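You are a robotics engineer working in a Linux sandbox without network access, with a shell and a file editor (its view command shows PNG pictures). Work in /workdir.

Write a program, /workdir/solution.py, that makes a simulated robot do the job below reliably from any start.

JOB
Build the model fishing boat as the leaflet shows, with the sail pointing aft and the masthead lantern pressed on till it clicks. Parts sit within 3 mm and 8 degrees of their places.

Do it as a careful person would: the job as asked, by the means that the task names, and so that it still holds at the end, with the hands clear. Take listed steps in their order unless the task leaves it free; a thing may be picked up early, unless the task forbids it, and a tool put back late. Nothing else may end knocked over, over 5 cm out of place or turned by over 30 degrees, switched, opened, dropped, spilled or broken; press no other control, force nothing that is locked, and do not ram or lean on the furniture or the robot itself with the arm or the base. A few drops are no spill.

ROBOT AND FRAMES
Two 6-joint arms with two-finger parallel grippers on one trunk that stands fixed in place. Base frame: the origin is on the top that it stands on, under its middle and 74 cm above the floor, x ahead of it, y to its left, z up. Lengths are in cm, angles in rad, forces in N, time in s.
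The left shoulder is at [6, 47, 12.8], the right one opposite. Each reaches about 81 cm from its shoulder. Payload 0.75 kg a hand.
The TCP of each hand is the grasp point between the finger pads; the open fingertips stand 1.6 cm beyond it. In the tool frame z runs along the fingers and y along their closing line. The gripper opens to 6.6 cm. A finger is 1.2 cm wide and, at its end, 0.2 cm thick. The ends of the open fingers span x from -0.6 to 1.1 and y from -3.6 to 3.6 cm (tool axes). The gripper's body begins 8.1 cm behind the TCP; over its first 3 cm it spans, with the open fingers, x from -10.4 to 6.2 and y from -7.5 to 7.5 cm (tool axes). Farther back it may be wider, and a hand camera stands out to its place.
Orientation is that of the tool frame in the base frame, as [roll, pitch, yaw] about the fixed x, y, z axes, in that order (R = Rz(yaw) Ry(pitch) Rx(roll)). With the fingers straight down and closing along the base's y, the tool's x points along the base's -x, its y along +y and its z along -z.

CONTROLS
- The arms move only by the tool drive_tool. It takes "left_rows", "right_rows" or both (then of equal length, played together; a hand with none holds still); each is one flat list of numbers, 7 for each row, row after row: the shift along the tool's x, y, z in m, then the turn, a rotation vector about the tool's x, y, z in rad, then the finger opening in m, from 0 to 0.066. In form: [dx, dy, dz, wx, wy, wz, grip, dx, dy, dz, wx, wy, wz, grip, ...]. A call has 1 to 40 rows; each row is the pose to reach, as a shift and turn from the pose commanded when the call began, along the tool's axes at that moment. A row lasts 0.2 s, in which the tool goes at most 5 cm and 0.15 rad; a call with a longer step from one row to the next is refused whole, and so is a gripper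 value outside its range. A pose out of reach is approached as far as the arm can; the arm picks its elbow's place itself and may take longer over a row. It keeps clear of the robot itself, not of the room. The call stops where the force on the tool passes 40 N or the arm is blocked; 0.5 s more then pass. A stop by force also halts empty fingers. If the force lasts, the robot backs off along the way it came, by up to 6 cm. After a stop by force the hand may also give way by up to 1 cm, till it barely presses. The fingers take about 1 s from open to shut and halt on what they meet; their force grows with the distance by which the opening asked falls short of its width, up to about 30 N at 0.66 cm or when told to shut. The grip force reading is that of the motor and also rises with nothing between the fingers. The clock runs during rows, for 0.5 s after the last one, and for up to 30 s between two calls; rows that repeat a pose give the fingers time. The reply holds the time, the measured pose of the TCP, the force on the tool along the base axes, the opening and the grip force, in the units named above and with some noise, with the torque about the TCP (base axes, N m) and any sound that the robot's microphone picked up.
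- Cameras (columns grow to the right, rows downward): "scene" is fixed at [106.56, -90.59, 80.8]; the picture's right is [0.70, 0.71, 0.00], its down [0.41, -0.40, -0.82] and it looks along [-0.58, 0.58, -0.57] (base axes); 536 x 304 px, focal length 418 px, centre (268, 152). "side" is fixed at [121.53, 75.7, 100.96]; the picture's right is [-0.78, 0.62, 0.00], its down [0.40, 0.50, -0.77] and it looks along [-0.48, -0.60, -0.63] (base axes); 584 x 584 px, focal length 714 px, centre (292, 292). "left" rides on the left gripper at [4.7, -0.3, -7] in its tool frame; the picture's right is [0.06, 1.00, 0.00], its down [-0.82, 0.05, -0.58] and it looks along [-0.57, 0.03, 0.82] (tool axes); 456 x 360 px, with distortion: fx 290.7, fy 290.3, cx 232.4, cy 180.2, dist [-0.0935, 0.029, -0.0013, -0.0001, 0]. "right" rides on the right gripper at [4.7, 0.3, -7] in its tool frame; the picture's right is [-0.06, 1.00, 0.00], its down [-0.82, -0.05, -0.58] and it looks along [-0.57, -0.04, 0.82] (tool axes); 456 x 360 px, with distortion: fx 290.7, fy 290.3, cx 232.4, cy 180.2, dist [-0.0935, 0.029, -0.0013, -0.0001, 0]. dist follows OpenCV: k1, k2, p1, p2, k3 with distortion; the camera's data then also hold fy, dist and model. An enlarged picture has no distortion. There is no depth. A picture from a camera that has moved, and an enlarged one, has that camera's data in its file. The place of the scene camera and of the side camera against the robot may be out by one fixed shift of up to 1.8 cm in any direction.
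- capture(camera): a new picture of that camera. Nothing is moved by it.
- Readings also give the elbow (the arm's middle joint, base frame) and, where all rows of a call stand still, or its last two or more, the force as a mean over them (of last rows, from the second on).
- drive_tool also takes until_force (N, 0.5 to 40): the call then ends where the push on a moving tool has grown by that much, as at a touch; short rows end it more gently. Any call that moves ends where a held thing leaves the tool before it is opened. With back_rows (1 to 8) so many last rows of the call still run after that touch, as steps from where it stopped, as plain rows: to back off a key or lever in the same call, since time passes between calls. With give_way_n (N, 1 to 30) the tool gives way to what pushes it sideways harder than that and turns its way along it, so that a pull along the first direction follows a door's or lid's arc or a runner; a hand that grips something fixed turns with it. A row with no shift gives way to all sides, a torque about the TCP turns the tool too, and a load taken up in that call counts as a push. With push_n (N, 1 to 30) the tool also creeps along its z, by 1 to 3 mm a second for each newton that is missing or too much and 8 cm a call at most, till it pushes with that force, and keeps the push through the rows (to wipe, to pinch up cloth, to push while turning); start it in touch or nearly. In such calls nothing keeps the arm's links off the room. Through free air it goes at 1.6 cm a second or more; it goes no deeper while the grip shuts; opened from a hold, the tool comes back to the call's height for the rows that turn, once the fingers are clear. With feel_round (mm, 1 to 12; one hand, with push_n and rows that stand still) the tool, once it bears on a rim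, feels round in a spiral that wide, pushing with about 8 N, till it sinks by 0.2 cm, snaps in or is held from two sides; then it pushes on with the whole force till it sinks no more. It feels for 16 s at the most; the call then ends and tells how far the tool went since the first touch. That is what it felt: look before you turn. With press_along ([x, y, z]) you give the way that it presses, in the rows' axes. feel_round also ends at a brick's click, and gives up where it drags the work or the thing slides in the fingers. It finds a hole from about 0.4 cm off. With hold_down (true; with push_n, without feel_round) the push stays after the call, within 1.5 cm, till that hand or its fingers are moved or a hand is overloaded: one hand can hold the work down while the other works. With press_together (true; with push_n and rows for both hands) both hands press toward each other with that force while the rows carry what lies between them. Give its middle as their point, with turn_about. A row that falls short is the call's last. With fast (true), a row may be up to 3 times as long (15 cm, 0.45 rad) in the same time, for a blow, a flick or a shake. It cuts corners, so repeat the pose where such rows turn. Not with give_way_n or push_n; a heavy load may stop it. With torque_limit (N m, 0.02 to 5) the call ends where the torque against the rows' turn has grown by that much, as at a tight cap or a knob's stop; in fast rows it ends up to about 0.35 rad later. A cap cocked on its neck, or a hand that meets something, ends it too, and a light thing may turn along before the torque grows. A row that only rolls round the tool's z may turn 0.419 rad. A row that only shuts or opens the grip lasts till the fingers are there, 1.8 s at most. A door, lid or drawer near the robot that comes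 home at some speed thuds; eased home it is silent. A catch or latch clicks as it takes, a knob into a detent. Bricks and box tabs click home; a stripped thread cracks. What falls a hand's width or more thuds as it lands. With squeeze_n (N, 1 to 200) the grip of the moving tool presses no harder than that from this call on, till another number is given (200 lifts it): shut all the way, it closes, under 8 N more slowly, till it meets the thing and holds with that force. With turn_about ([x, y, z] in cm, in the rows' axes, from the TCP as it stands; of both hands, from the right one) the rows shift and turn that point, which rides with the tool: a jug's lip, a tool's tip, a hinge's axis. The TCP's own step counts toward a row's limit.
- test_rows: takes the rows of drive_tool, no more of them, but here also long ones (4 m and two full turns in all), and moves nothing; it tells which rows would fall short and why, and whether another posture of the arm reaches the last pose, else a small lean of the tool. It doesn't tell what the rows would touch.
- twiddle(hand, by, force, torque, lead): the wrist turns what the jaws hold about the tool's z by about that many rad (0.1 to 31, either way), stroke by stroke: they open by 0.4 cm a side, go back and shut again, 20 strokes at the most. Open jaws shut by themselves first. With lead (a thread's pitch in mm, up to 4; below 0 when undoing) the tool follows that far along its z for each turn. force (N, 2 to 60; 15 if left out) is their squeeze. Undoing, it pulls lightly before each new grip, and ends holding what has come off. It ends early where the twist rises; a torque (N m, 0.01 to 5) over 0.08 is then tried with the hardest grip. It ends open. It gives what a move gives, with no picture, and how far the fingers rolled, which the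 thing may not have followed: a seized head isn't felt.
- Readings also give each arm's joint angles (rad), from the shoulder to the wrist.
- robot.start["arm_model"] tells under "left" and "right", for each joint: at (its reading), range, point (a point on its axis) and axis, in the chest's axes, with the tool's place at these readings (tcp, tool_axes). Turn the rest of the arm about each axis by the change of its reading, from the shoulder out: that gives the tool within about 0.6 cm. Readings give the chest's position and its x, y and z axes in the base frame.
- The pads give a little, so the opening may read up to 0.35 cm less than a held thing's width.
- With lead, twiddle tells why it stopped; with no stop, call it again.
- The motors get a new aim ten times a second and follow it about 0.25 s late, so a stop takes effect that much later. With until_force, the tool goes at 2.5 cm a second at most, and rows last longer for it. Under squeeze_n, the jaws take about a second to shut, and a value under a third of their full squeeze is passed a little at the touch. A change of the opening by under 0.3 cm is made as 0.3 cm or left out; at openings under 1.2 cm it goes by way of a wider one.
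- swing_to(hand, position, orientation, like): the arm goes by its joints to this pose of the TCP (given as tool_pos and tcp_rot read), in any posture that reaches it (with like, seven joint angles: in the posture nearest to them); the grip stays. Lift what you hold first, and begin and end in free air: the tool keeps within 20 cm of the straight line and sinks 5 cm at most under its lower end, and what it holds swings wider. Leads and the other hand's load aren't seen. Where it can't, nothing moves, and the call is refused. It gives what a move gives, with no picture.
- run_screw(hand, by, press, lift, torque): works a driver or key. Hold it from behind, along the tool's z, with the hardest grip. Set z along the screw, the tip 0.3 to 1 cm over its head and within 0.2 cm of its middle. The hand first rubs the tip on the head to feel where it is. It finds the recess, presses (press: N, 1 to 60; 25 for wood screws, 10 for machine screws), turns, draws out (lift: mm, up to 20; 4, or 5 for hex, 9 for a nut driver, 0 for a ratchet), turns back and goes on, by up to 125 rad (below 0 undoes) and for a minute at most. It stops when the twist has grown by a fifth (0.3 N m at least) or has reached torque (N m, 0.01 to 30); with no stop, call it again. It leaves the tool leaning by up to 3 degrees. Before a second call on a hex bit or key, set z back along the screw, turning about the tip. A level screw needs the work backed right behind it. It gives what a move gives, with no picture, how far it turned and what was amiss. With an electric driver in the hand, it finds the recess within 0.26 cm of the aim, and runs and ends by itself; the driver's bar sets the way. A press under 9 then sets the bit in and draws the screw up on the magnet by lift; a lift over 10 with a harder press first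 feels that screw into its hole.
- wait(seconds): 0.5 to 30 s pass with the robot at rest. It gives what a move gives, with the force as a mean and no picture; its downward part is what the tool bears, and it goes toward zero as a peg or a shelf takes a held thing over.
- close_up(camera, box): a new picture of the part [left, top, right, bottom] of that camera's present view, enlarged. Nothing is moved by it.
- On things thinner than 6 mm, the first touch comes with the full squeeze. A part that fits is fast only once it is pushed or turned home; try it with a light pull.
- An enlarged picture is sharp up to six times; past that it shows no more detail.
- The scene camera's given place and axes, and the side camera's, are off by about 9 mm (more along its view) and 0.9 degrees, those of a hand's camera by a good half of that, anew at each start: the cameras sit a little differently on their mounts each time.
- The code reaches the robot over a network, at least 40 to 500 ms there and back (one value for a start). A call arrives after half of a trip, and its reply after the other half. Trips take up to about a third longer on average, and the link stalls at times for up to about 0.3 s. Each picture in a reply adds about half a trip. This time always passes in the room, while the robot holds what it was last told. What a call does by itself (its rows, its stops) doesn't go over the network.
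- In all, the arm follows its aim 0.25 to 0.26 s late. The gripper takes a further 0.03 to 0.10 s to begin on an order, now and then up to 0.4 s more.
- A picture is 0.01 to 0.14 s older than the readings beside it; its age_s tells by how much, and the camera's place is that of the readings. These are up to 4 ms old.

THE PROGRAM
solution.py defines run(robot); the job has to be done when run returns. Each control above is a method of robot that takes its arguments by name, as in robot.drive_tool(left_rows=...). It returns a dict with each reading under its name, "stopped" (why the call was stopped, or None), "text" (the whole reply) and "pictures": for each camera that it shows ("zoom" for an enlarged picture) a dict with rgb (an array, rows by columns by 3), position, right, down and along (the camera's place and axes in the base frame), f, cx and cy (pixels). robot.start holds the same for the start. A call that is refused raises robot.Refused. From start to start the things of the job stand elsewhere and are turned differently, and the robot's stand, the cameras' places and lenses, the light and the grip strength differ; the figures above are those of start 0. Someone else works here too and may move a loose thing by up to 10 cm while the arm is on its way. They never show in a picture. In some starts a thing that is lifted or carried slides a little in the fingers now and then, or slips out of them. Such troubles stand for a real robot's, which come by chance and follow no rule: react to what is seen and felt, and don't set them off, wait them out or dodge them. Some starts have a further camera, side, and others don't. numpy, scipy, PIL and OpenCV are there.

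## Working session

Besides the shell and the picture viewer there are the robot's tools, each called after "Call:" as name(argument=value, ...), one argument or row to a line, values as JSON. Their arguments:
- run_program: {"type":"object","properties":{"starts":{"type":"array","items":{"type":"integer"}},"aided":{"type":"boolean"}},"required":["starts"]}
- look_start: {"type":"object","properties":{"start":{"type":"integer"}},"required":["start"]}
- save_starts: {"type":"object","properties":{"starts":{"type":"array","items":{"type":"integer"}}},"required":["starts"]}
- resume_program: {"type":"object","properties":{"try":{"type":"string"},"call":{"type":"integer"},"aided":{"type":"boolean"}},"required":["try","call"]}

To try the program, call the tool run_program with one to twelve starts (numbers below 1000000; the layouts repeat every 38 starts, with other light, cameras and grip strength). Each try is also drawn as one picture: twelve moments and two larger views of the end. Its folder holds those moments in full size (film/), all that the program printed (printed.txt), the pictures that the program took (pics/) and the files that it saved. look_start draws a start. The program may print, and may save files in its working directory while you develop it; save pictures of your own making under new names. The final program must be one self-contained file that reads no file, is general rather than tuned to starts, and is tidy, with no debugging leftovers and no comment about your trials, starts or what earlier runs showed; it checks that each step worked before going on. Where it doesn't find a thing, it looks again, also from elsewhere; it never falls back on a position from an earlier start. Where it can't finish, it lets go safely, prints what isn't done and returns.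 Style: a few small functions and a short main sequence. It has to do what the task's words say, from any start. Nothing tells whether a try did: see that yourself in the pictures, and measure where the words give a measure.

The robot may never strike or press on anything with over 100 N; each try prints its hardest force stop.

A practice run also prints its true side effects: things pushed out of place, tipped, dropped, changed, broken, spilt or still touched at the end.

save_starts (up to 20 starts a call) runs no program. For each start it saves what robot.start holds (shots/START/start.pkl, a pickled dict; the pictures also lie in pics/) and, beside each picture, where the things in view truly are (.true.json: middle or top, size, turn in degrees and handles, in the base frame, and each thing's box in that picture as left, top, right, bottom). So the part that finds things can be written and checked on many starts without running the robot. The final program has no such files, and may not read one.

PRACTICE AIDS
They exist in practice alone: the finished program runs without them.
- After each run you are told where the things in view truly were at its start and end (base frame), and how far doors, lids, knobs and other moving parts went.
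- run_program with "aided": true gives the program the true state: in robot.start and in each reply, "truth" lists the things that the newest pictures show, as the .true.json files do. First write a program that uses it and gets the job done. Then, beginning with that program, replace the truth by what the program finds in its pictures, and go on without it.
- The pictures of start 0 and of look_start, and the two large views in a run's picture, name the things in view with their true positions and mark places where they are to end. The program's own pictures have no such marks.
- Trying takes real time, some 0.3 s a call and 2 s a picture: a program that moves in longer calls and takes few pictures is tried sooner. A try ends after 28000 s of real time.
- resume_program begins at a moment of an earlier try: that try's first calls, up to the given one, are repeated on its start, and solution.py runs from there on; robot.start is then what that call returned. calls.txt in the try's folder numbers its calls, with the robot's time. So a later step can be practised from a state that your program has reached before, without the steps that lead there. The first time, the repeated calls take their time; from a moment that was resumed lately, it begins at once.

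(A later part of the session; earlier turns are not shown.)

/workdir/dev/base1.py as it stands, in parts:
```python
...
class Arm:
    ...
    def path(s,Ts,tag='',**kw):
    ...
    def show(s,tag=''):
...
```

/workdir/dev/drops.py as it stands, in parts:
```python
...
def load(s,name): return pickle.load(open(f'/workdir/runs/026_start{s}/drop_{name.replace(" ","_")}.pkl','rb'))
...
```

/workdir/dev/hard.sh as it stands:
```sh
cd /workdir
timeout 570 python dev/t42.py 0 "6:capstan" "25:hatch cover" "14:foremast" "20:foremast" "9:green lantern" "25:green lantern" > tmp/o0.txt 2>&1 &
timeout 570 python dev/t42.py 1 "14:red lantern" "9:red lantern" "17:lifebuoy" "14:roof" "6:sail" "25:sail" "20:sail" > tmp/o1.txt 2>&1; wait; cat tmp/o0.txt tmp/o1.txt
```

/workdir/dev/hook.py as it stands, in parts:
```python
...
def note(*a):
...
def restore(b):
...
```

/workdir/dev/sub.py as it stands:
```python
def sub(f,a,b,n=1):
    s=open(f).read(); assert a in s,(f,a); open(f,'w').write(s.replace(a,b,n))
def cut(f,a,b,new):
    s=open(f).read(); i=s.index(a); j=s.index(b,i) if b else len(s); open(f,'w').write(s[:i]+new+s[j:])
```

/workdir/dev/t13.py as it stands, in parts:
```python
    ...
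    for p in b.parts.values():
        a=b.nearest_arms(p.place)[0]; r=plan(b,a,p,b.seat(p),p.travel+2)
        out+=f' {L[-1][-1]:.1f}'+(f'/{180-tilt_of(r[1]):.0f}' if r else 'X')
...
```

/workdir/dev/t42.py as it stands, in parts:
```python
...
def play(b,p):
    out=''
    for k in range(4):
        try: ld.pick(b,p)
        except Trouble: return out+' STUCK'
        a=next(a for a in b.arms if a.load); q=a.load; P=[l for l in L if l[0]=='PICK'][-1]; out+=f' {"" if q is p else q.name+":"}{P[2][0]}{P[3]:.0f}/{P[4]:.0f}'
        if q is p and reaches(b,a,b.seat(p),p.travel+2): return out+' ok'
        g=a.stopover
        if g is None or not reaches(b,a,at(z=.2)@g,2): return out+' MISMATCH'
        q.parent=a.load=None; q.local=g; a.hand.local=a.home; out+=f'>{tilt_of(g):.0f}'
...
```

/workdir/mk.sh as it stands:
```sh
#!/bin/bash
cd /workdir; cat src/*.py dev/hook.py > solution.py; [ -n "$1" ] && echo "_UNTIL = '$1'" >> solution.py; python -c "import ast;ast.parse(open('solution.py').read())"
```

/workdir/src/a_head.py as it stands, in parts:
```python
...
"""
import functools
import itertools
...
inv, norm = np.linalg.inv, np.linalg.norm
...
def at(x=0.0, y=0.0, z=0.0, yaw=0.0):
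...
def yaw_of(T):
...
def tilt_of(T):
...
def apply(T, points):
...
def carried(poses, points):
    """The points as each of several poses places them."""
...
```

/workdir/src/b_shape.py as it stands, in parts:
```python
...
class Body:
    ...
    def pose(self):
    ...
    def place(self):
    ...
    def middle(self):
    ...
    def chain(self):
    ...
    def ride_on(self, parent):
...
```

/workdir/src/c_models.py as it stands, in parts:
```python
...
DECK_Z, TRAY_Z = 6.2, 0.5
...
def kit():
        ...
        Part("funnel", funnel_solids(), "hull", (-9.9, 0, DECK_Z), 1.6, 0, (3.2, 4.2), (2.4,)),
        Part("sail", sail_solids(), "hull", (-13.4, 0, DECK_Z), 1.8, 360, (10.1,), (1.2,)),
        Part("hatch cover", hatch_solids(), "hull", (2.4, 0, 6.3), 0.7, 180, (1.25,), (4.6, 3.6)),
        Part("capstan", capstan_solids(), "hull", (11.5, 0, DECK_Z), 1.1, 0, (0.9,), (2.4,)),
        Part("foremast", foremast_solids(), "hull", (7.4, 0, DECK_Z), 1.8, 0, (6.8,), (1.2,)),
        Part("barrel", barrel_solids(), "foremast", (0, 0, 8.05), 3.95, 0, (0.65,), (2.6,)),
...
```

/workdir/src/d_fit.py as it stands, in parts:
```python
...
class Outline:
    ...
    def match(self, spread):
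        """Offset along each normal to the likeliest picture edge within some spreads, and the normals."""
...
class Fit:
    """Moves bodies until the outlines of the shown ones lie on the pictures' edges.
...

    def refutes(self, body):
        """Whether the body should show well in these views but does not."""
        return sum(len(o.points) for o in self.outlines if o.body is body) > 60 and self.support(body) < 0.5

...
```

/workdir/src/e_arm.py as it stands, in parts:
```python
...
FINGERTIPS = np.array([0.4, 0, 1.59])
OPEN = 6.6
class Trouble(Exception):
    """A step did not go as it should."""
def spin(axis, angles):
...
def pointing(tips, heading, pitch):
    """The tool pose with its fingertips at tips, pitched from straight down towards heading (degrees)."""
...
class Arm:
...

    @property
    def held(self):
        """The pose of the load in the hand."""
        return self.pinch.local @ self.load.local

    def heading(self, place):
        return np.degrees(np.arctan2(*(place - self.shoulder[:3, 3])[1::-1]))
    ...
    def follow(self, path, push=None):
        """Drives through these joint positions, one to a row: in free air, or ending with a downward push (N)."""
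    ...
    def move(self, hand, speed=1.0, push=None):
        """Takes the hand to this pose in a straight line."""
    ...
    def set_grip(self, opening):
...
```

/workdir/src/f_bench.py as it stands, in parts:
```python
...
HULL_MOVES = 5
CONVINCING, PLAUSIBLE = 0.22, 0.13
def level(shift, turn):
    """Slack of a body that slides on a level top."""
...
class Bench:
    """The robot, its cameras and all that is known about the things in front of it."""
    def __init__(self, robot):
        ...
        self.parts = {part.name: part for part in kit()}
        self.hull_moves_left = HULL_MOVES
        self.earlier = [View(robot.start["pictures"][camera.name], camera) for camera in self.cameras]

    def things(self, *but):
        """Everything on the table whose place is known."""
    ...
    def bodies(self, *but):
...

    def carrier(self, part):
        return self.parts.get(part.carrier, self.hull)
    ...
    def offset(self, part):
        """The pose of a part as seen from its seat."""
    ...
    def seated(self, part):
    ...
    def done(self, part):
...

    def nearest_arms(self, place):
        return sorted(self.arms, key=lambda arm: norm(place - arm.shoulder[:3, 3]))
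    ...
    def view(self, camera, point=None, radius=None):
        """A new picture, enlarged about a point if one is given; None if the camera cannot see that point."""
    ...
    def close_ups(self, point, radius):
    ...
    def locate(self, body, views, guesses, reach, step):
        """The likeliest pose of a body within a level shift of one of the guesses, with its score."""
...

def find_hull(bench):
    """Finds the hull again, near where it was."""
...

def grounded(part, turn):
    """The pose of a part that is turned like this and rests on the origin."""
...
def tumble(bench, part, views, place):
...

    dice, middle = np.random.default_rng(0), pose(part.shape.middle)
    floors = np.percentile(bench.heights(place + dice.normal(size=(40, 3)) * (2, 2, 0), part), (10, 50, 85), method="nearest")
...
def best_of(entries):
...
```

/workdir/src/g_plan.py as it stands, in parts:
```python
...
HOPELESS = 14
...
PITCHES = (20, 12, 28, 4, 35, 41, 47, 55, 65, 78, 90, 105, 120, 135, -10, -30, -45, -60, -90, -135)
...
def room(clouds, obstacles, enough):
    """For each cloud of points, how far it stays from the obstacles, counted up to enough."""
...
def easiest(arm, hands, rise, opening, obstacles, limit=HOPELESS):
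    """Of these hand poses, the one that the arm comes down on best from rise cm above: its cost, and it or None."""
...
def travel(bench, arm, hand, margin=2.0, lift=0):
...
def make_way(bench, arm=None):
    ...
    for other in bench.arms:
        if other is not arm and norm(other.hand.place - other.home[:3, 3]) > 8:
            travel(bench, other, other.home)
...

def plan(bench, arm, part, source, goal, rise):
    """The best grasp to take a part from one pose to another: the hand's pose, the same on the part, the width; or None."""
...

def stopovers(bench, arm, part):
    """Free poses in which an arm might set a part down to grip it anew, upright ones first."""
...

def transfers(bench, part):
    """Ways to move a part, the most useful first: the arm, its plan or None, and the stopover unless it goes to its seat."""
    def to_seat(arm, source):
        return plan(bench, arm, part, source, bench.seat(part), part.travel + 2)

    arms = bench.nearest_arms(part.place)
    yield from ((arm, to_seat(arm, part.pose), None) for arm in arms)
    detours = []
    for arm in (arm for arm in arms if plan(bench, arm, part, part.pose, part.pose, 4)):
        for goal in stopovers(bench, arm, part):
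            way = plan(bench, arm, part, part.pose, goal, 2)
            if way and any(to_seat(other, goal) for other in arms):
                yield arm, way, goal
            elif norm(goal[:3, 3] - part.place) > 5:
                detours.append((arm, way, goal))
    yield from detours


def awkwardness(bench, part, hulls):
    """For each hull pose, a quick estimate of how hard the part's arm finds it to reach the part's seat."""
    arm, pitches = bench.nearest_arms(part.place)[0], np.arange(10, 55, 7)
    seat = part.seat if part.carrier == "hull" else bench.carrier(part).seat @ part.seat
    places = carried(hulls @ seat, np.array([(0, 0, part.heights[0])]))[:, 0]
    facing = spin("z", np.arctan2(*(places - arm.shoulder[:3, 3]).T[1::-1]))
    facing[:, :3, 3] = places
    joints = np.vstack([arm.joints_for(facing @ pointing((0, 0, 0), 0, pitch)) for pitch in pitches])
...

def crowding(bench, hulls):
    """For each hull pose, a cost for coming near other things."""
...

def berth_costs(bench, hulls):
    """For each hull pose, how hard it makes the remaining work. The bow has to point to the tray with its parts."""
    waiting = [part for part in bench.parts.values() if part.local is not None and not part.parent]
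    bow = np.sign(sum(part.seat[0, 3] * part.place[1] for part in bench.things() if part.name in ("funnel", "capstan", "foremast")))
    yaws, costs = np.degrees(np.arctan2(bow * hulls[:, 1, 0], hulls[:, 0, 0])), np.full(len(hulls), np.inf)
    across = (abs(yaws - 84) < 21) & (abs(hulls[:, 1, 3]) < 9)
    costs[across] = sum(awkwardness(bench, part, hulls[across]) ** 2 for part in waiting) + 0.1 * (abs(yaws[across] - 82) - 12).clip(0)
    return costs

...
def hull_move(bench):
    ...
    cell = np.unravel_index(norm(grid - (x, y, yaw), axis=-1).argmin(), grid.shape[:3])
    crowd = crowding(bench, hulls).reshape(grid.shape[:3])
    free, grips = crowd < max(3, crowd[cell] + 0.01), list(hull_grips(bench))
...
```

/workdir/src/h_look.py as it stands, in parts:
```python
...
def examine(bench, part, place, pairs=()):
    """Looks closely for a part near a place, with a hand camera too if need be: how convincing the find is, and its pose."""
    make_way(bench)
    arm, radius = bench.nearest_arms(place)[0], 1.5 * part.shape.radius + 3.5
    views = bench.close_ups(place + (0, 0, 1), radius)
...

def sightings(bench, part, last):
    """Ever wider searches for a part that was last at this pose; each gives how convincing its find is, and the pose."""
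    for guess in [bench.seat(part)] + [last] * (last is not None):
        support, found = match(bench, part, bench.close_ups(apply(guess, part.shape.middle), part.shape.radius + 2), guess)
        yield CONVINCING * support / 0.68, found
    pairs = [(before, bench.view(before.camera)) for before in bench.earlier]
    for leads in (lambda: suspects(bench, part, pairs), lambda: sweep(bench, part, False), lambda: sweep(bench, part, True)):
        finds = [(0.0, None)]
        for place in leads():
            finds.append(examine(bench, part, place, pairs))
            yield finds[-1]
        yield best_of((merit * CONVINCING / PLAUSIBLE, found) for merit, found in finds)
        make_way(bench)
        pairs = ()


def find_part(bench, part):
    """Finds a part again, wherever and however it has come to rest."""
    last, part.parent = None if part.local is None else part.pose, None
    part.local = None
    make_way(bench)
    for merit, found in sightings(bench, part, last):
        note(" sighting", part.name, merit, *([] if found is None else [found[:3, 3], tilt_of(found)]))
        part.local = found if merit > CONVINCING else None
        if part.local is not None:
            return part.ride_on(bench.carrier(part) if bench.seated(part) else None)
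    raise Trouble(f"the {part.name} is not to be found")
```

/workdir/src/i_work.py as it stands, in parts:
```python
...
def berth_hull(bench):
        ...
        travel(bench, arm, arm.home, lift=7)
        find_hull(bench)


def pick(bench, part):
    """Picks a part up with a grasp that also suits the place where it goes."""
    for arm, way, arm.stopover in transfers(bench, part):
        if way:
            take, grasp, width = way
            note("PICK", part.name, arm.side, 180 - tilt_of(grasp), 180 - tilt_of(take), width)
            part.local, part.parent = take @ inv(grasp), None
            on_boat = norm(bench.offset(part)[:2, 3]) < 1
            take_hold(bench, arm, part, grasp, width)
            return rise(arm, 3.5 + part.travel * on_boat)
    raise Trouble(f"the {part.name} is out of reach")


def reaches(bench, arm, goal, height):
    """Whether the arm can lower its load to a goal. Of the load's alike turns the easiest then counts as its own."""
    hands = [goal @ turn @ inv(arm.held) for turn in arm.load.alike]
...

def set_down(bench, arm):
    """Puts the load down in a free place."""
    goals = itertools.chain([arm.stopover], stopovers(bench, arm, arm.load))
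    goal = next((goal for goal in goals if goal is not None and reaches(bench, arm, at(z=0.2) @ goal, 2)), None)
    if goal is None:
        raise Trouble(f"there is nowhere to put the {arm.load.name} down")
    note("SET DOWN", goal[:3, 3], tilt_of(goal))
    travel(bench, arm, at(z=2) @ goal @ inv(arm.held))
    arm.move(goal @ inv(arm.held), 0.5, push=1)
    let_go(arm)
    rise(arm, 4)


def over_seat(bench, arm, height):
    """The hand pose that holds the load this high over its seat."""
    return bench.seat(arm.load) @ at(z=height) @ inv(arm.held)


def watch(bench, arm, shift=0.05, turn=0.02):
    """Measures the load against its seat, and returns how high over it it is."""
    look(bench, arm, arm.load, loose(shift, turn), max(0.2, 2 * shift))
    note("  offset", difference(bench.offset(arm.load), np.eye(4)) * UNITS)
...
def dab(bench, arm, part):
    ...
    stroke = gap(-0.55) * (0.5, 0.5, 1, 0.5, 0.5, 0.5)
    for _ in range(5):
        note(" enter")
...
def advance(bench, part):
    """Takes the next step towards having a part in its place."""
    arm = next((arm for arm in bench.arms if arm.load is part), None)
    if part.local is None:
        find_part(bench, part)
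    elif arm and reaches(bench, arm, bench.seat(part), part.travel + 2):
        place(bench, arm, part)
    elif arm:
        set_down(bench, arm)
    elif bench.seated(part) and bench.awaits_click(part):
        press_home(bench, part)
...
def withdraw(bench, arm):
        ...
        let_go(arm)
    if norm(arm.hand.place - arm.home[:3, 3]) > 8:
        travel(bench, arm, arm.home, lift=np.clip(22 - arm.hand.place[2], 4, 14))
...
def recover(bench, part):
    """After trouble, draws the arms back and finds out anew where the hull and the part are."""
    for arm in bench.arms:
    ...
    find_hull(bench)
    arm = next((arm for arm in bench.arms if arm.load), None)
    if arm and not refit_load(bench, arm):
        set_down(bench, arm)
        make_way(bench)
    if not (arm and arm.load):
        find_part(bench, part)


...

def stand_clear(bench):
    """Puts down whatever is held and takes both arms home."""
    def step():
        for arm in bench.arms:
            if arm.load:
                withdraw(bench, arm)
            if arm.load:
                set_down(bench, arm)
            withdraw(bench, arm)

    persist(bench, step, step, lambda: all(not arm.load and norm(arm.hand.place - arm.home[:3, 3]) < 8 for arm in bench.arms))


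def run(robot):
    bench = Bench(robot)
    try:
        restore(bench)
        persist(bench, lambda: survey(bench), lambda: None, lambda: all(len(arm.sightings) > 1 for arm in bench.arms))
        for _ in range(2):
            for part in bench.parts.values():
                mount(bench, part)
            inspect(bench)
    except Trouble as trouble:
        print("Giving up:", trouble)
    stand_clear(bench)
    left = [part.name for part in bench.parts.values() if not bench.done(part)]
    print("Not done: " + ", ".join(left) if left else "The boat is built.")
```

```bash
cd /workdir && sed -i 's/plan(b,a,p,b.seat(p)/plan(b,a,p,p.pose,b.seat(p)/' dev/t13.py && (timeout 570 python dev/t13.py 0 > tmp/o0.txt 2>&1 & timeout 570 python dev/t13.py 1 > tmp/o1.txt 2>&1; wait); cat tmp/o0.txt tmp/o1.txt | sort -n | sed -E 's/ +/ /g; s#/[0-9]+ # #g; s/\[ /[/g' | cut -c1-190
```

```text
0 [49. -5.] 90 l p42 w4 n6 c0.6/0.6 [40.2 3.1] 70 1.7 0.8 2.7 2.2 3.1 5.1 0.1 1.3 1.3 2.0 0.0 1.9 1.6 6.9 4
1 [49.3 -1.9] -170 l p28 w3 n12 c0.3/0.3 [36.9 7.3] 90 2.0 1.2 3.0 2.6 3.2 5.5 0.1 1.1 1.2 2.0 0.0 2.0 1.6 6.0 4
2 [49.4 -7.8] -7 r p28 w3 n7 l p20 w3 n10 c1.8/1.8 [39.5 1.5] 83 1.4 0.7 2.5 2.1 2.4 4.6 0.1 2.4 1.3 2.0 0.0 2.0 1.6 9.1 4
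3 [49. -5.] 90 l p42 w4 n6 c1.0/1.0 [40.6 3. ] 80 1.7 0.8 2.7 2.2 2.9 4.7 0.1 1.9 1.4 2.0 0.0 2.0 1.6 6.5 4
4 [44. 0.] 90 l p20 w3 n4 c0.9/0.9 [43.2 4.1] 70 1.9 1.1 2.9 2.8 4.0 5.1 0.1 1.5 1.3 2.0 0.0 2.0 1.8 5.3 4
5 [49. 5.] 90 l p20 w3 n5 c0.5/0.5 [42.2 5.1] 70 2.0 1.1 3.0 2.8 4.2 5.1 0.1 1.2 1.4 2.0 0.0 1.9 1.6 7.1 4
6 [51.6 -6.3] 165 r p20 w3 n10 l p20 w3 n6 c0.4/0.4 [39.1 5.9] 85 2.0 1.1 3.0 2.6 3.3 5.1 0.1 1.3 1.3 2.0 0.0 1.8 1.6 9.4 4
7 [49. -5.] 90 l p42 w4 n6 c1.2/1.2 [40.6 3. ] 80 1.7 0.9 2.8 2.2 2.9 4.7 0.1 1.8 1.4 2.0 0.0 2.0 1.6 6.4 4
8 [49. -5.] 90 l p42 w4 n7 c2.3/2.3 [39. 1.] 90 1.5 0.8 2.5 2.0 2.2 4.8 0.2 2.8 1.1 2.0 0.0 2.0 1.6 6.3 4
9 [49.1 -12.1] 17 r p12 w4 n7 l p20 w3 n5 c1.0/1.0 [37.3 2.2] 87 1.4 0.7 2.4 2.0 2.3 4.9 0.1 2.0 1.1 2.0 0.0 2.2 1.8 10.6 5
10 [49. 0.] 90 l p28 w3 n7 c0.2/0.2 [38.6 6. ] 80 1.8 0.9 2.8 2.6 3.4 5.2 0.1 1.1 1.3 2.0 0.0 1.8 1.6 6.7 4
11 [50.9 -12.1] 177 r p20 w3 n9 l p20 w4 n6 c1.1/1.1 [41.6 1.8] 67 1.6 0.8 2.6 2.2 3.1 4.7 0.1 1.4 1.3 2.0 0.0 2.2 1.8 9.3 4
12 [49. -5.] 90 l p42 w4 n6 c0.6/0.6 [40.2 3.1] 70 1.7 0.9 2.7 2.2 3.1 4.9 0.1 1.3 1.2 2.0 0.0 2.0 1.6 7.4 4
13 [49. -5.] 90 r p28 w3 n9 c1.7/1.5 [35. 1.] 90 1.3 0.5 2.3 1.8 1.9 4.6 0.2 2.1 1.1 2.0 0.0 2.0 1.6 6.0 5
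14 [48.7 -9.6] 168 r p12 w3 n9 l p12 w3 n4 c0.8/0.8 [36.3 2.5] 88 1.3 0.5 2.3 1.9 2.2 4.6 0.1 1.8 1.3 2.0 0.0 2.2 1.8 9.5 4
15 [47.6 -12.5] -22 r p12 w4 n12 c1.4/0.7 [37.3 0.3] 78 1.3 0.5 2.4 1.8 2.0 4.5 0.1 2.0 1.2 2.0 0.0 2.0 1.6 7.1 4
16 [49. -5.] 90 l p42 w4 n7 c1.5/1.5 [38.6 1. ] 80 1.3 0.5 2.3 1.9 2.3 4.5 0.1 2.2 1.2 2.0 0.0 2.0 1.6 6.0 5
17 [51.3 2.8] -9 l p50 w3 n10 c0.4/0.3 [40.9 6.2] 71 1.9 1.0 2.9 2.8 4.3 5.9 0.1 0.9 1.3 2.0 0.0 1.8 1.6 6.4 4
18 [49. -5.] 90 l p42 w4 n7 c0.8/0.8 [38.6 3. ] 80 1.5 0.8 2.6 2.1 2.6 4.5 0.1 1.7 1.3 2.0 0.0 2.0 1.6 5.9 4
19 [54. -9.6] -3 r p42 w3 n5 l p50 w3 n9 c3.1/3.1 [43.9 1.9] 77 2.5 1.5 3.4 2.8 3.7 5.1 0.1 2.7 1.3 2.0 0.0 2.0 1.8 9.0 4
20 [49. -6.8] 170 r p20 w3 n10 l p12 w3 n5 c0.4/0.4 [41.8 5.4] 70 1.9 1.1 2.9 2.8 4.2 5.3 0.1 1.1 1.3 2.0 0.0 1.8 1.6 8.8 4
21 [49. -5.] 90 l p35 w4 n10 c0.1/0.1 [33. 7.] 90 1.7 0.8 2.7 2.2 2.8 4.8 0.1 0.7 1.1 2.0 0.0 2.3 1.8 8.5 4
22 [44.6 -2.4] 25 l p28 w3 n7 c0.1/0.1 [36.2 6.3] 75 1.6 0.7 2.7 2.3 3.3 4.7 0.1 0.7 1.3 2.0 0.0 1.7 1.5 7.1 5
23 [51.8 -10.9] -162 r p20 w3 n12 l p12 w3 n5 c0.5/0.5 [40.6 4.1] 68 1.7 0.9 2.8 2.5 3.6 5.0 0.1 1.0 1.2 2.0 0.0 2.0 1.7 11.6 4
24 [49. -5.] 90 l p42 w4 n6 c0.8/0.8 [42.2 3.1] 70 1.7 1.0 2.8 2.5 3.5 4.9 0.1 1.5 1.2 2.0 0.0 2.0 1.8 7.0 4
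25 [49. -5.] 90 l p42 w4 n6 c0.9/0.8 [40.2 1.1] 70 1.3 0.6 2.4 2.1 2.5 4.5 0.1 1.7 1.2 2.0 0.0 2.0 1.8 6.7 4
26 [49. -5.] 90 r p28 w3 n10 c0.8/0.8 [33. 1.] 90 1.2 0.6 2.3 1.8 2.0 5.1 0.1 1.9 1.1 2.0 0.0 2.0 1.6 7.6 5
27 [49. -5.] 90 l p42 w4 n6 c1.0/1.0 [40.6 3. ] 80 1.8 0.9 2.8 2.2 2.9 4.7 0.1 1.9 1.1 2.0 0.0 2.3 1.8 7.2 4
28 [50.5 -6.9] -174 r p28 w3 n12 c1.5/0.8 [35.9 0.5] 86 1.3 0.5 2.3 1.8 1.9 4.5 0.1 2.3 1.2 2.0 0.0 2.1 1.7 6.6 5
29 [49. -5.] 90 l p42 w4 n6 c0.9/0.9 [40.2 1.1] 70 1.3 0.6 2.4 2.1 2.5 4.9 0.1 1.7 1.2 2.0 0.0 2.0 1.8 7.4 4
30 [49. -5.] 90 l p42 w4 n7 c0.8/0.8 [38.6 3. ] 80 1.6 0.9 2.6 2.1 2.6 4.5 0.1 1.6 1.2 2.0 0.0 2.0 1.6 6.9 5
31 [50.1 -11.5] -172 r p12 w3 n11 l p20 w3 n4 c1.0/1.0 [39.2 1.8] 78 1.4 0.7 2.5 2.1 2.5 4.5 0.1 1.9 1.3 2.0 0.0 2.1 1.7 11.0 5
32 [48.9 -12.7] -13 r p12 w4 n13 c1.9/1.3 [35.1 0.4] 87 1.2 0.5 2.3 1.8 1.8 4.6 0.1 2.2 1.1 2.0 0.0 2.0 1.6 6.7 5
33 [50.4 -12.7] -22 r p20 w3 n7 l p35 w3 n7 c1.1/1.1 [40.1 2.1] 78 1.6 0.8 2.6 2.1 2.6 4.5 0.1 2.0 1.2 2.0 0.0 2.0 1.7 9.9 5
34 [53.6 -3.4] 22 l p42 w3 n9 c0.4/0.2 [41.1 5.2] 72 1.8 1.0 2.8 2.8 3.9 5.1 0.1 1.2 1.3 2.0 0.0 2.0 1.7 7.4 4
35 [50.9 -3.7] 12 l p42 w3 n8 c0.9/0.8 [42.5 4.5] 72 1.9 1.0 2.9 2.8 4.0 5.1 0.1 1.4 1.3 2.0 0.0 2.0 1.7 5.9 4
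36 [49. 0.] 90 l p28 w3 n5 c0.5/0.5 [42.2 6.1] 70 2.2 1.3 3.2 2.9 4.6 5.3 0.1 0.9 1.3 2.0 0.0 2.0 1.6 6.2 4
37 [44. 0.] 90 l p20 w3 n6 c0.2/0.2 [36. 6.] 90 1.8 0.9 2.8 2.2 2.9 4.8 0.1 1.2 1.2 2.0 0.0 1.7 1.5 6.4 4
```

```bash
cd /workdir && cat > tmp/e.py <<'EOF'
import sys; sys.path.insert(0,'dev')
from sub import *
A,B,C,E,F,G,H,I=['src/'+n+'.py' for n in 'a_head b_shape c_models e_arm f_bench g_plan h_look i_work'.split()]
cut(G,"def plan(","def stopovers(",'''def grasps(part, upright):
    """Ways to grip a part: a cost, the hand's pose on the part and the width. There are more for one that lies."""
    sides = [(yaw, width) for k, width in enumerate(part.widths) for yaw in range(90 * k, part.period or 1, 180)]
    if part.name == "sail":
        sides = [(yaw, part.widths[0]) for yaw in range(0, 360, 15)]
    for pitch, height, (yaw, width) in itertools.product(PITCHES, part.heights, sides):
        if not upright or height > 0.3 * part.shape.top:
            grasp = pointing((0, 0, height), yaw, pitch) @ at(z=0.3 * np.sin(np.radians(pitch)) ** 4)
            yield 1.5 * (width > OPEN - 1) + 2 * (height < 0.3 * part.shape.top), grasp, width
    if not upright and part.shape.top < OPEN - 1:
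        for yaw in range(0, part.period or 1, 15):
            yield 3, pointing((0, 0, part.shape.top / 2), yaw, 90) @ pose(FINGERTIPS) @ at(z=0.3, yaw=90) @ pose(-FINGERTIPS), part.shape.top
            yield 3, pointing((0, 0, part.shape.top / 2), yaw, 90) @ pose(FINGERTIPS) @ at(z=0.3, yaw=-90) @ pose(-FINGERTIPS), part.shape.top


def plan(bench, arm, part, source, goal, rise):
    """The best grasp to take a part from one pose to another: the hand's pose, the same on the part, the width; or None."""
    obstacles, best, limit = bench.bodies(*(other.hand for other in bench.arms), part), None, HOPELESS
    for cost, grasp, width in grasps(part, tilt_of(source) < 45):
        putting, put = easiest(arm, [goal @ turn @ grasp for turn in part.alike], rise, jaw_width(width), obstacles, limit - cost)
        if put is not None:
            cost += putting
            taking, take = easiest(arm, [source @ turn @ grasp for turn in part.alike], 4, jaw_width(width), obstacles, limit - cost)
            if take is not None:
                best, limit = (take, inv(goal) @ put, width), cost + taking
    note("  plan", arm.side, limit)
    return best


''')
sub(C,"360, (10.1,), (1.2,))","360, (10.1, 2.5), (1.2,))")
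sub(C,"0, (6.8,), (1.2,))","0, (6.8, 4.5), (1.2,))")
EOF
python tmp/e.py; bash dev/hard.sh
```

```text
 6 capstan          [43. 20.  3.] t180 near hull 0.7:  STUCK 2s
25 hatch cover      [48. 17.  2.] t157 near hull 0.2:  STUCK 1s
14 foremast         [43. 14.  7.] t82 near hatch cover -0.5:  STUCK 14s
20 foremast         [42. 24.  1.] t89 near hull 1.5:  STUCK 10s
 9 green lantern    [ 61. -29.   1.] t88 near lifebuoy 0.6:  r90/20>90 r60/30 ok 17s
25 green lantern    [46. -5.  1.] t90 near hull 2.3:  STUCK 8s
14 red lantern      [46. -2.  1.] t91 near hull 3.3:  STUCK 4s
 9 red lantern      [50. -4.  1.] t92 near hull 6.0:  r90/19>90 r60/30 ok 21s
17 lifebuoy         [ 54. -11.   1.] t52 near barrel 6.0:  STUCK 12s
14 roof             [ 67. -18.   0.] t0 near lifebuoy 3.0:  STUCK 0s
 6 sail             [41. 31.  6.] t114 near foremast -0.1:  l120/57>90 l120/30>90 l120/30>90 l120/30>90 LOOP 213s
25 sail             [48. 28.  7.] t117 near hatch cover 0.7:  l135/71>90 l90/0>90 l90/0>90 l90/0>90 LOOP 213s
```

```bash
cd /workdir && cat > tmp/e.py <<'EOF'
import sys; sys.path.insert(0,'dev')
from sub import *
A,B,C,E,F,G,H,I=['src/'+n+'.py' for n in 'a_head b_shape c_models e_arm f_bench g_plan h_look i_work'.split()]
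cut(G,"    if not upright and part.shape.top < OPEN - 1:","def plan(",'''    if not upright and part.shape.top < OPEN - 1:
        for yaw, roll in itertools.product(range(0, part.period or 1, 15), (90, -90)):
            yield 3, at(z=part.shape.top / 2, yaw=yaw) @ spin("y", np.pi / 2) @ at(z=0.3, yaw=roll) @ pose(-FINGERTIPS), part.shape.top


''')
cut(G,"def transfers(","def awkwardness(",'''def transfers(bench, part):
    """Ways to get a part on its way, the most useful first: what to move, the arm, its plan or None, and the goal."""
    def to_seat(arm, source):
        return plan(bench, arm, part, source, seat, part.travel + 2)

    arms, seat, detours = bench.nearest_arms(part.place), bench.seat(part), []
    yield from ((part, arm, to_seat(arm, part.pose), None) for arm in arms)
    if part.name == "sail" and tilt_of(part.pose) > 45:
        for arm, abeam in itertools.product(arms, (seat @ at(yaw=90), seat @ at(yaw=-90))):
            yield part, arm, plan(bench, arm, part, part.pose, abeam, part.travel + 2), abeam
    for arm in (arm for arm in arms if plan(bench, arm, part, part.pose, part.pose, 4)):
        for goal in stopovers(bench, arm, part):
            way = plan(bench, arm, part, part.pose, goal, 2)
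            if way and any(to_seat(other, goal) for other in arms):
                yield part, arm, way, goal
            elif norm(goal[:3, 3] - part.place) > 5:
                detours.append((part, arm, way, goal))
    yield from (detours[k] for k in bench.dice.permutation(len(detours)))
    for other in sorted(bench.loose_parts(), key=lambda other: norm(other.middle - part.middle) - other.shape.radius):
        if other is not part and room(apply(part.pose, part.shape.samples)[None], [other], 3) < 3:
            goals = (goal for goal in stopovers(bench, arms[0], other) if norm(goal[:3, 3] - part.place) > 10)
            yield from ((other, arms[0], plan(bench, arms[0], other, other.pose, goal, 2), goal) for goal in goals)


''')
sub(F,"        self.hull_moves_left = HULL_MOVES\n        self.earlier","        self.hull_moves_left, self.hemmed_in, self.dice = HULL_MOVES, [], np.random.default_rng(0)\n        self.earlier")
sub(F,"    def carrier(self, part):",'''    def loose_parts(self):
        return [part for part in self.parts.values() if part.local is not None and not part.parent]

    def carrier(self, part):''')
sub(F,"dice, middle = np.random.default_rng(0), pose","dice, middle = bench.dice, pose")
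cut(G,"def crowding(","def berth_costs(",'''def crowding(bench, hulls, others, enough):
    """For each hull pose, a cost for coming nearer than enough to other things."""
    stand, _, sides = bench.hull.shape.solids[:3]
    rim = np.vstack([*np.linspace(stand[:4], np.roll(stand[:4], 1, 0), 4, endpoint=False), sides[20:]])
    return np.concatenate([(enough - room(carried(some, rim), others, enough)) ** 2 for some in np.array_split(hulls, 60)])


''')
sub(G,"    waiting = [part for part in bench.parts.values() if part.local is not None and not part.parent]\n","")
sub(G,"""sum(awkwardness(bench, part, hulls[across]) ** 2 for part in waiting) + 0.1 * (abs(yaws[across] - 82) - 12).clip(0)
    return costs""","""sum(awkwardness(bench, part, hulls[across]) ** 2 for part in bench.loose_parts())
    return costs + 0.1 * (abs(yaws - 82) - 12).clip(0) + crowding(bench, hulls, bench.hemmed_in, 8)""")
sub(G,"    crowd = crowding(bench, hulls).reshape(grid.shape[:3])","    crowd = crowding(bench, hulls, [body for body in bench.things() if bench.hull not in body.chain()], 2.5).reshape(grid.shape[:3])")
cut(I,"def pick(","def reaches(",'''def pick(bench, part):
    """Picks up a part, or a neighbour that is in its way, with a grasp that also suits the place where it goes."""
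    for thing, arm, way, arm.stopover in transfers(bench, part):
        if way:
            take, grasp, width = way
            note("PICK", thing.name, arm.side, 180 - tilt_of(grasp), 180 - tilt_of(take), width)
            thing.local, thing.parent, bench.hemmed_in = take @ inv(grasp), None, []
            on_boat = norm(bench.offset(thing)[:2, 3]) < 1
            take_hold(bench, arm, thing, grasp, width)
            return rise(arm, 3.5 + thing.travel * on_boat)
    bench.hemmed_in, bench.hull_moves_left = [part], 2
    raise Trouble(f"the {part.name} is out of reach")


''')
cut(I,"def set_down(","def over_seat(",'''def set_down(bench, arm):
    """Puts the load down where it can be gripped anew: in a free place, or turned on its own seat."""
    part, seat = arm.load, arm.load.seat
    goals = itertools.chain([arm.stopover], stopovers(bench, arm, part))
    goal = next((goal for goal in goals if goal is not None and reaches(bench, arm, at(z=0.2) @ goal, 2)), None)
    if goal is None:
        raise Trouble(f"there is nowhere to put the {part.name} down")
    note("SET DOWN", goal[:3, 3], tilt_of(goal))
    if goal[2, 3] > DECK_Z - 0.5:
        part.seat = seat @ at(yaw=90 * round(yaw_of(inv(bench.seat(part)) @ goal) / 90))
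        try:
            return place(bench, arm, part)
        finally:
            part.seat = seat
    travel(bench, arm, at(z=2) @ goal @ inv(arm.held))
    arm.move(goal @ inv(arm.held), 0.5, push=1)
    let_go(arm)
    rise(arm, 4)


''')
sub(I,"    arm = next((arm for arm in bench.arms if arm.load is part), None)\n    if part.local is None:\n        find_part(bench, part)\n    elif arm and reaches(bench, arm, bench.seat(part), part.travel + 2):\n        place(bench, arm, part)\n    elif arm:\n        set_down(bench, arm)\n",
"    arm = bench.laden_arm()\n    if arm and arm.load is part and reaches(bench, arm, bench.seat(part), part.travel + 2):\n        place(bench, arm, part)\n    elif arm:\n        set_down(bench, arm)\n    elif part.local is None:\n        find_part(bench, part)\n")
sub(I,"    arm = next((arm for arm in bench.arms if arm.load), None)\n","    arm = bench.laden_arm()\n")
sub(F,"    def nearest_arms(",'''    def laden_arm(self):
        return next((arm for arm in self.arms if arm.load), None)

    def nearest_arms(''')
sub('dev/t42.py',"        except Trouble: return out+' STUCK'\n","""        except Trouble:
            m=hull_move(b)
            if not m: return out+' STUCK'
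            b.hull.local=m[0][-1]; out+=f' hull{b.hull.place[:2].round()}'; continue
""")
sub('dev/t42.py','range(4)','range(5)')
EOF
python tmp/e.py; sed -i 's/"25:green lantern" >/"25:green lantern" "20:sail" >/; s/"25:sail" "20:sail"/"25:sail"/' dev/hard.sh; bash dev/hard.sh
```

```text
 6 capstan          [43. 20.  3.] t180 near hull 0.7:  hull[43. -3.] l135/45>90 l55/35 ok 17s
25 hatch cover      [48. 17.  2.] t157 near hull 0.2:  hull[35. -3.] l135/22>90 l47/43 ok 6s
14 foremast         [43. 14.  7.] t82 near hatch cover -0.5:  hull[55.  1.] l41/42 ok 14s
20 foremast         [42. 24.  1.] t89 near hull 1.5:  hull[48. -0.] l60/29 ok 13s
 9 green lantern    [ 61. -29.   1.] t88 near lifebuoy 0.6:  r90/20>90 r60/30 ok 17s
25 green lantern    [46. -5.  1.] t90 near hull 2.3:  hull[33.  7.] r78/13 ok 11s
20 sail             [46. 36.  1.] t86 near round holder 0.1:  l60/27>0 r20/20 ok 4s
14 red lantern      [46. -2.  1.] t91 near hull 3.3:  hull[35.  7.] r90/5>90 r60/30 ok 26s
 9 red lantern      [50. -4.  1.] t92 near hull 6.0:  r90/19>90 r60/30 ok 21s
17 lifebuoy         [ 54. -11.   1.] t52 near barrel 6.0:  STUCK 14s
14 roof             [ 67. -18.   0.] t0 near lifebuoy 3.0:  STUCK 2s
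 6 sail             [41. 31.  6.] t114 near foremast -0.1:  l78/50>0 r12/12 ok 4s
25 sail             [48. 28.  7.] t117 near hatch cover 0.7:  l135/71>90 l55/35>0 r12/12 ok 47s
```

```bash
cd /workdir && cat > tmp/e.py <<'EOF'
import sys; sys.path.insert(0,'dev')
from sub import *
A,B,C,E,F,G,H,I=['src/'+n+'.py' for n in 'a_head b_shape c_models e_arm f_bench g_plan h_look i_work'.split()]
sub(I,"bench.hemmed_in, bench.hull_moves_left = [part], 2","bench.hemmed_in, bench.hull_moves_left = [part] if part.middle[2] < DECK_Z else [], 2")
cut(H,"def sightings(",None,'''def sightings(bench, part, last):
    """Ever wider searches for a part that was last at this pose; each gives how convincing its find is, and the pose."""
    for guess in [last] * (last is not None) + [bench.seat(part)]:
        support, found = match(bench, part, bench.close_ups(apply(guess, part.shape.middle), part.shape.radius + 2), guess)
        yield CONVINCING * support / 0.68, found
    pairs, finds = [(before, bench.view(before.camera)) for before in bench.earlier], [(0.0, None)]
    for place in suspects(bench, part, pairs):
        finds.append(examine(bench, part, place, pairs))
        yield finds[-1]
    for by_hand in (False, True):
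        make_way(bench)
        for place in sweep(bench, part, by_hand):
            finds.append(examine(bench, part, place))
            yield finds[-1]
        yield best_of((merit * CONVINCING / PLAUSIBLE, found) for merit, found in finds)


def find_part(bench, part):
    """Finds a part again, wherever and however it has come to rest."""
    last, part.parent = None if part.local is None else part.pose, None
    part.local = None
    make_way(bench)
    for merit, found in sightings(bench, part, last):
        note(" sighting", part.name, merit, *([] if found is None else [found[:3, 3], tilt_of(found)]))
        part.local = found if merit > CONVINCING else None
        if part.local is not None:
            return part.ride_on(bench.carrier(part) if bench.seated(part) else None)
    raise Trouble(f"the {part.name} is not to be found")


def take_stock(bench):
    """Finds again the trays and the loose parts that no longer show where they were."""
    make_way(bench)
    views = [view for body in (*bench.trays, bench.hull) for view in bench.close_ups(body.place + (0, 0, 3), 16)]
    shown = bench.trays + bench.loose_parts()
    fit = Fit(views, shown, bench.bodies(), {body: level(0.02, 0.002) for body in shown}, 0.1)
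    note("stock", np.array([fit.support(body) for body in shown]))
    for body in shown:
        if fit.refutes(body, 25):
            with contextlib.suppress(Trouble):
                (find_again if body in bench.trays else find_part)(bench, body)
''')
sub(A,"import functools","import contextlib\nimport functools")
sub('src/d_fit.py','''    def refutes(self, body):
        """Whether the body should show well in these views but does not."""
        return sum(len(o.points) for o in self.outlines if o.body is body) > 60''','''    def refutes(self, body, points=60):
        """Whether these views should show so many points of the body's outline, but the body does not show."""
        return sum(len(o.points) for o in self.outlines if o.body is body) > points''')
cut(F,"def find_hull(","def grounded(",'''def find_again(bench, body):
    """Finds the hull or a tray again, near where it was."""
    before = at(*body.place[:2], 0, yaw_of(body.pose))
    views = bench.close_ups(body.middle, 26)
    body.local = bench.locate(body, views, [before @ at(yaw=yaw) for yaw in range(-36, 37, 4)], 14, 0.5)[1]
    support = Fit(views, [body], bench.bodies(), {body: level(1, 0.05)}, 0.7).support()
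    note(body.name, "found", support, body.place[:2], yaw_of(body.pose))
    if support < 0.55:
        body.local = before
        raise Trouble(f"the {body.name} is not to be seen")
    if norm(body.place - before[:3, 3]) > 3:
        bench.hull_moves_left = HULL_MOVES


''')
sub(I,"find_hull(bench)","find_again(bench, bench.hull)",9)
sub(I,"""    make_way(bench)
    bench.earlier =""","""    take_stock(bench)
    make_way(bench)
    bench.earlier =""")
sub(I,"""    if not (arm and arm.load):
        find_part(bench, part)
""","""    if not bench.laden_arm():
        find_part(bench, part)
        take_stock(bench)
""")
sub(I,"        set_down(bench, arm)\n        make_way(bench)\n","        set_down(bench, arm)\n")
sub(I,"where the hull and the part are.","where the hull and the parts are.")
cut(I,"def stand_clear(",None,'''def stand_clear(bench):
    """Puts down whatever is held and takes both arms home."""
    def step():
        for arm in bench.arms:
            withdraw(bench, arm)
            if arm.load:
                set_down(bench, arm)

    persist(bench, step, step, lambda: all(arm.at_home and not arm.load for arm in bench.arms))


def build(bench):
    restore(bench)
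    persist(bench, lambda: survey(bench), lambda: None, lambda: all(len(arm.sightings) > 1 for arm in bench.arms))
    for _ in range(2):
        for part in bench.parts.values():
            mount(bench, part)
        inspect(bench)


def run(robot):
    bench = Bench(robot)
    for stage in (build, stand_clear):
        try:
            stage(bench)
        except Trouble as trouble:
            print("Giving up:", trouble)
    left = [part.name for part in bench.parts.values() if not bench.done(part)]
    print("Not done: " + ", ".join(left) if left else "The boat is built.")
''')
sub(E,"    def heading(self, place):",'''    @property
    def at_home(self):
        return norm(self.hand.place - self.home[:3, 3]) < 8

    def heading(self, place):''')
sub(I,"if norm(arm.hand.place - arm.home[:3, 3]) > 8:","if not arm.at_home:")
sub(G,"norm(other.hand.place - other.home[:3, 3]) > 8","not other.at_home")
EOF
python tmp/e.py; cat > dev/sab_drop.py <<'EOF'
_S = int(os.getcwd().split("start")[-1]); _dropped = set(); _travel = travel; _mount = mount
_WHICH = [("cabin", "red lantern", "hatch cover"), ("wheelhouse", "lifebuoy", "barrel"), ("roof", "funnel", "masthead lantern"), ("cabin", "green lantern", "foremast"), ("wheelhouse", "sail"), ("roof", "capstan")][_S % 6]
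def travel(bench, arm, hand, *a, **k):
    if arm.load and arm.load.name in set(_WHICH) - _dropped:
        _dropped.add(arm.load.name); follow = arm.follow
        def cut(path, push=None):
            del arm.follow
            follow(path[:3 + _S % 4]); arm.set_grip(arm.opening + 1.0); arm.set_grip(0); note("SABOTAGE", arm.load.name, arm.load.place)
            raise Trouble("dropped " + arm.load.name)
        arm.follow = cut
    _travel(bench, arm, hand, *a, **k)
def mount(bench, part):
    try: _mount(bench, part)
    except Trouble as t: note("GAVE UP", part.name, t); stand_clear(bench)
def inspect(bench): raise KeyboardInterrupt
print = lambda *a: None
EOF
cp dev/sab_drop.py tmp/sabotage.py; rm -f tmp/light; ./final.sh; ./mk.sh; df -h /workdir | tail -1
```

```text
unused: []
unused consts: []
1790 lines; longest 146 over 130: 25
/dev/vda        252G  4.0G   78G   5% /
```

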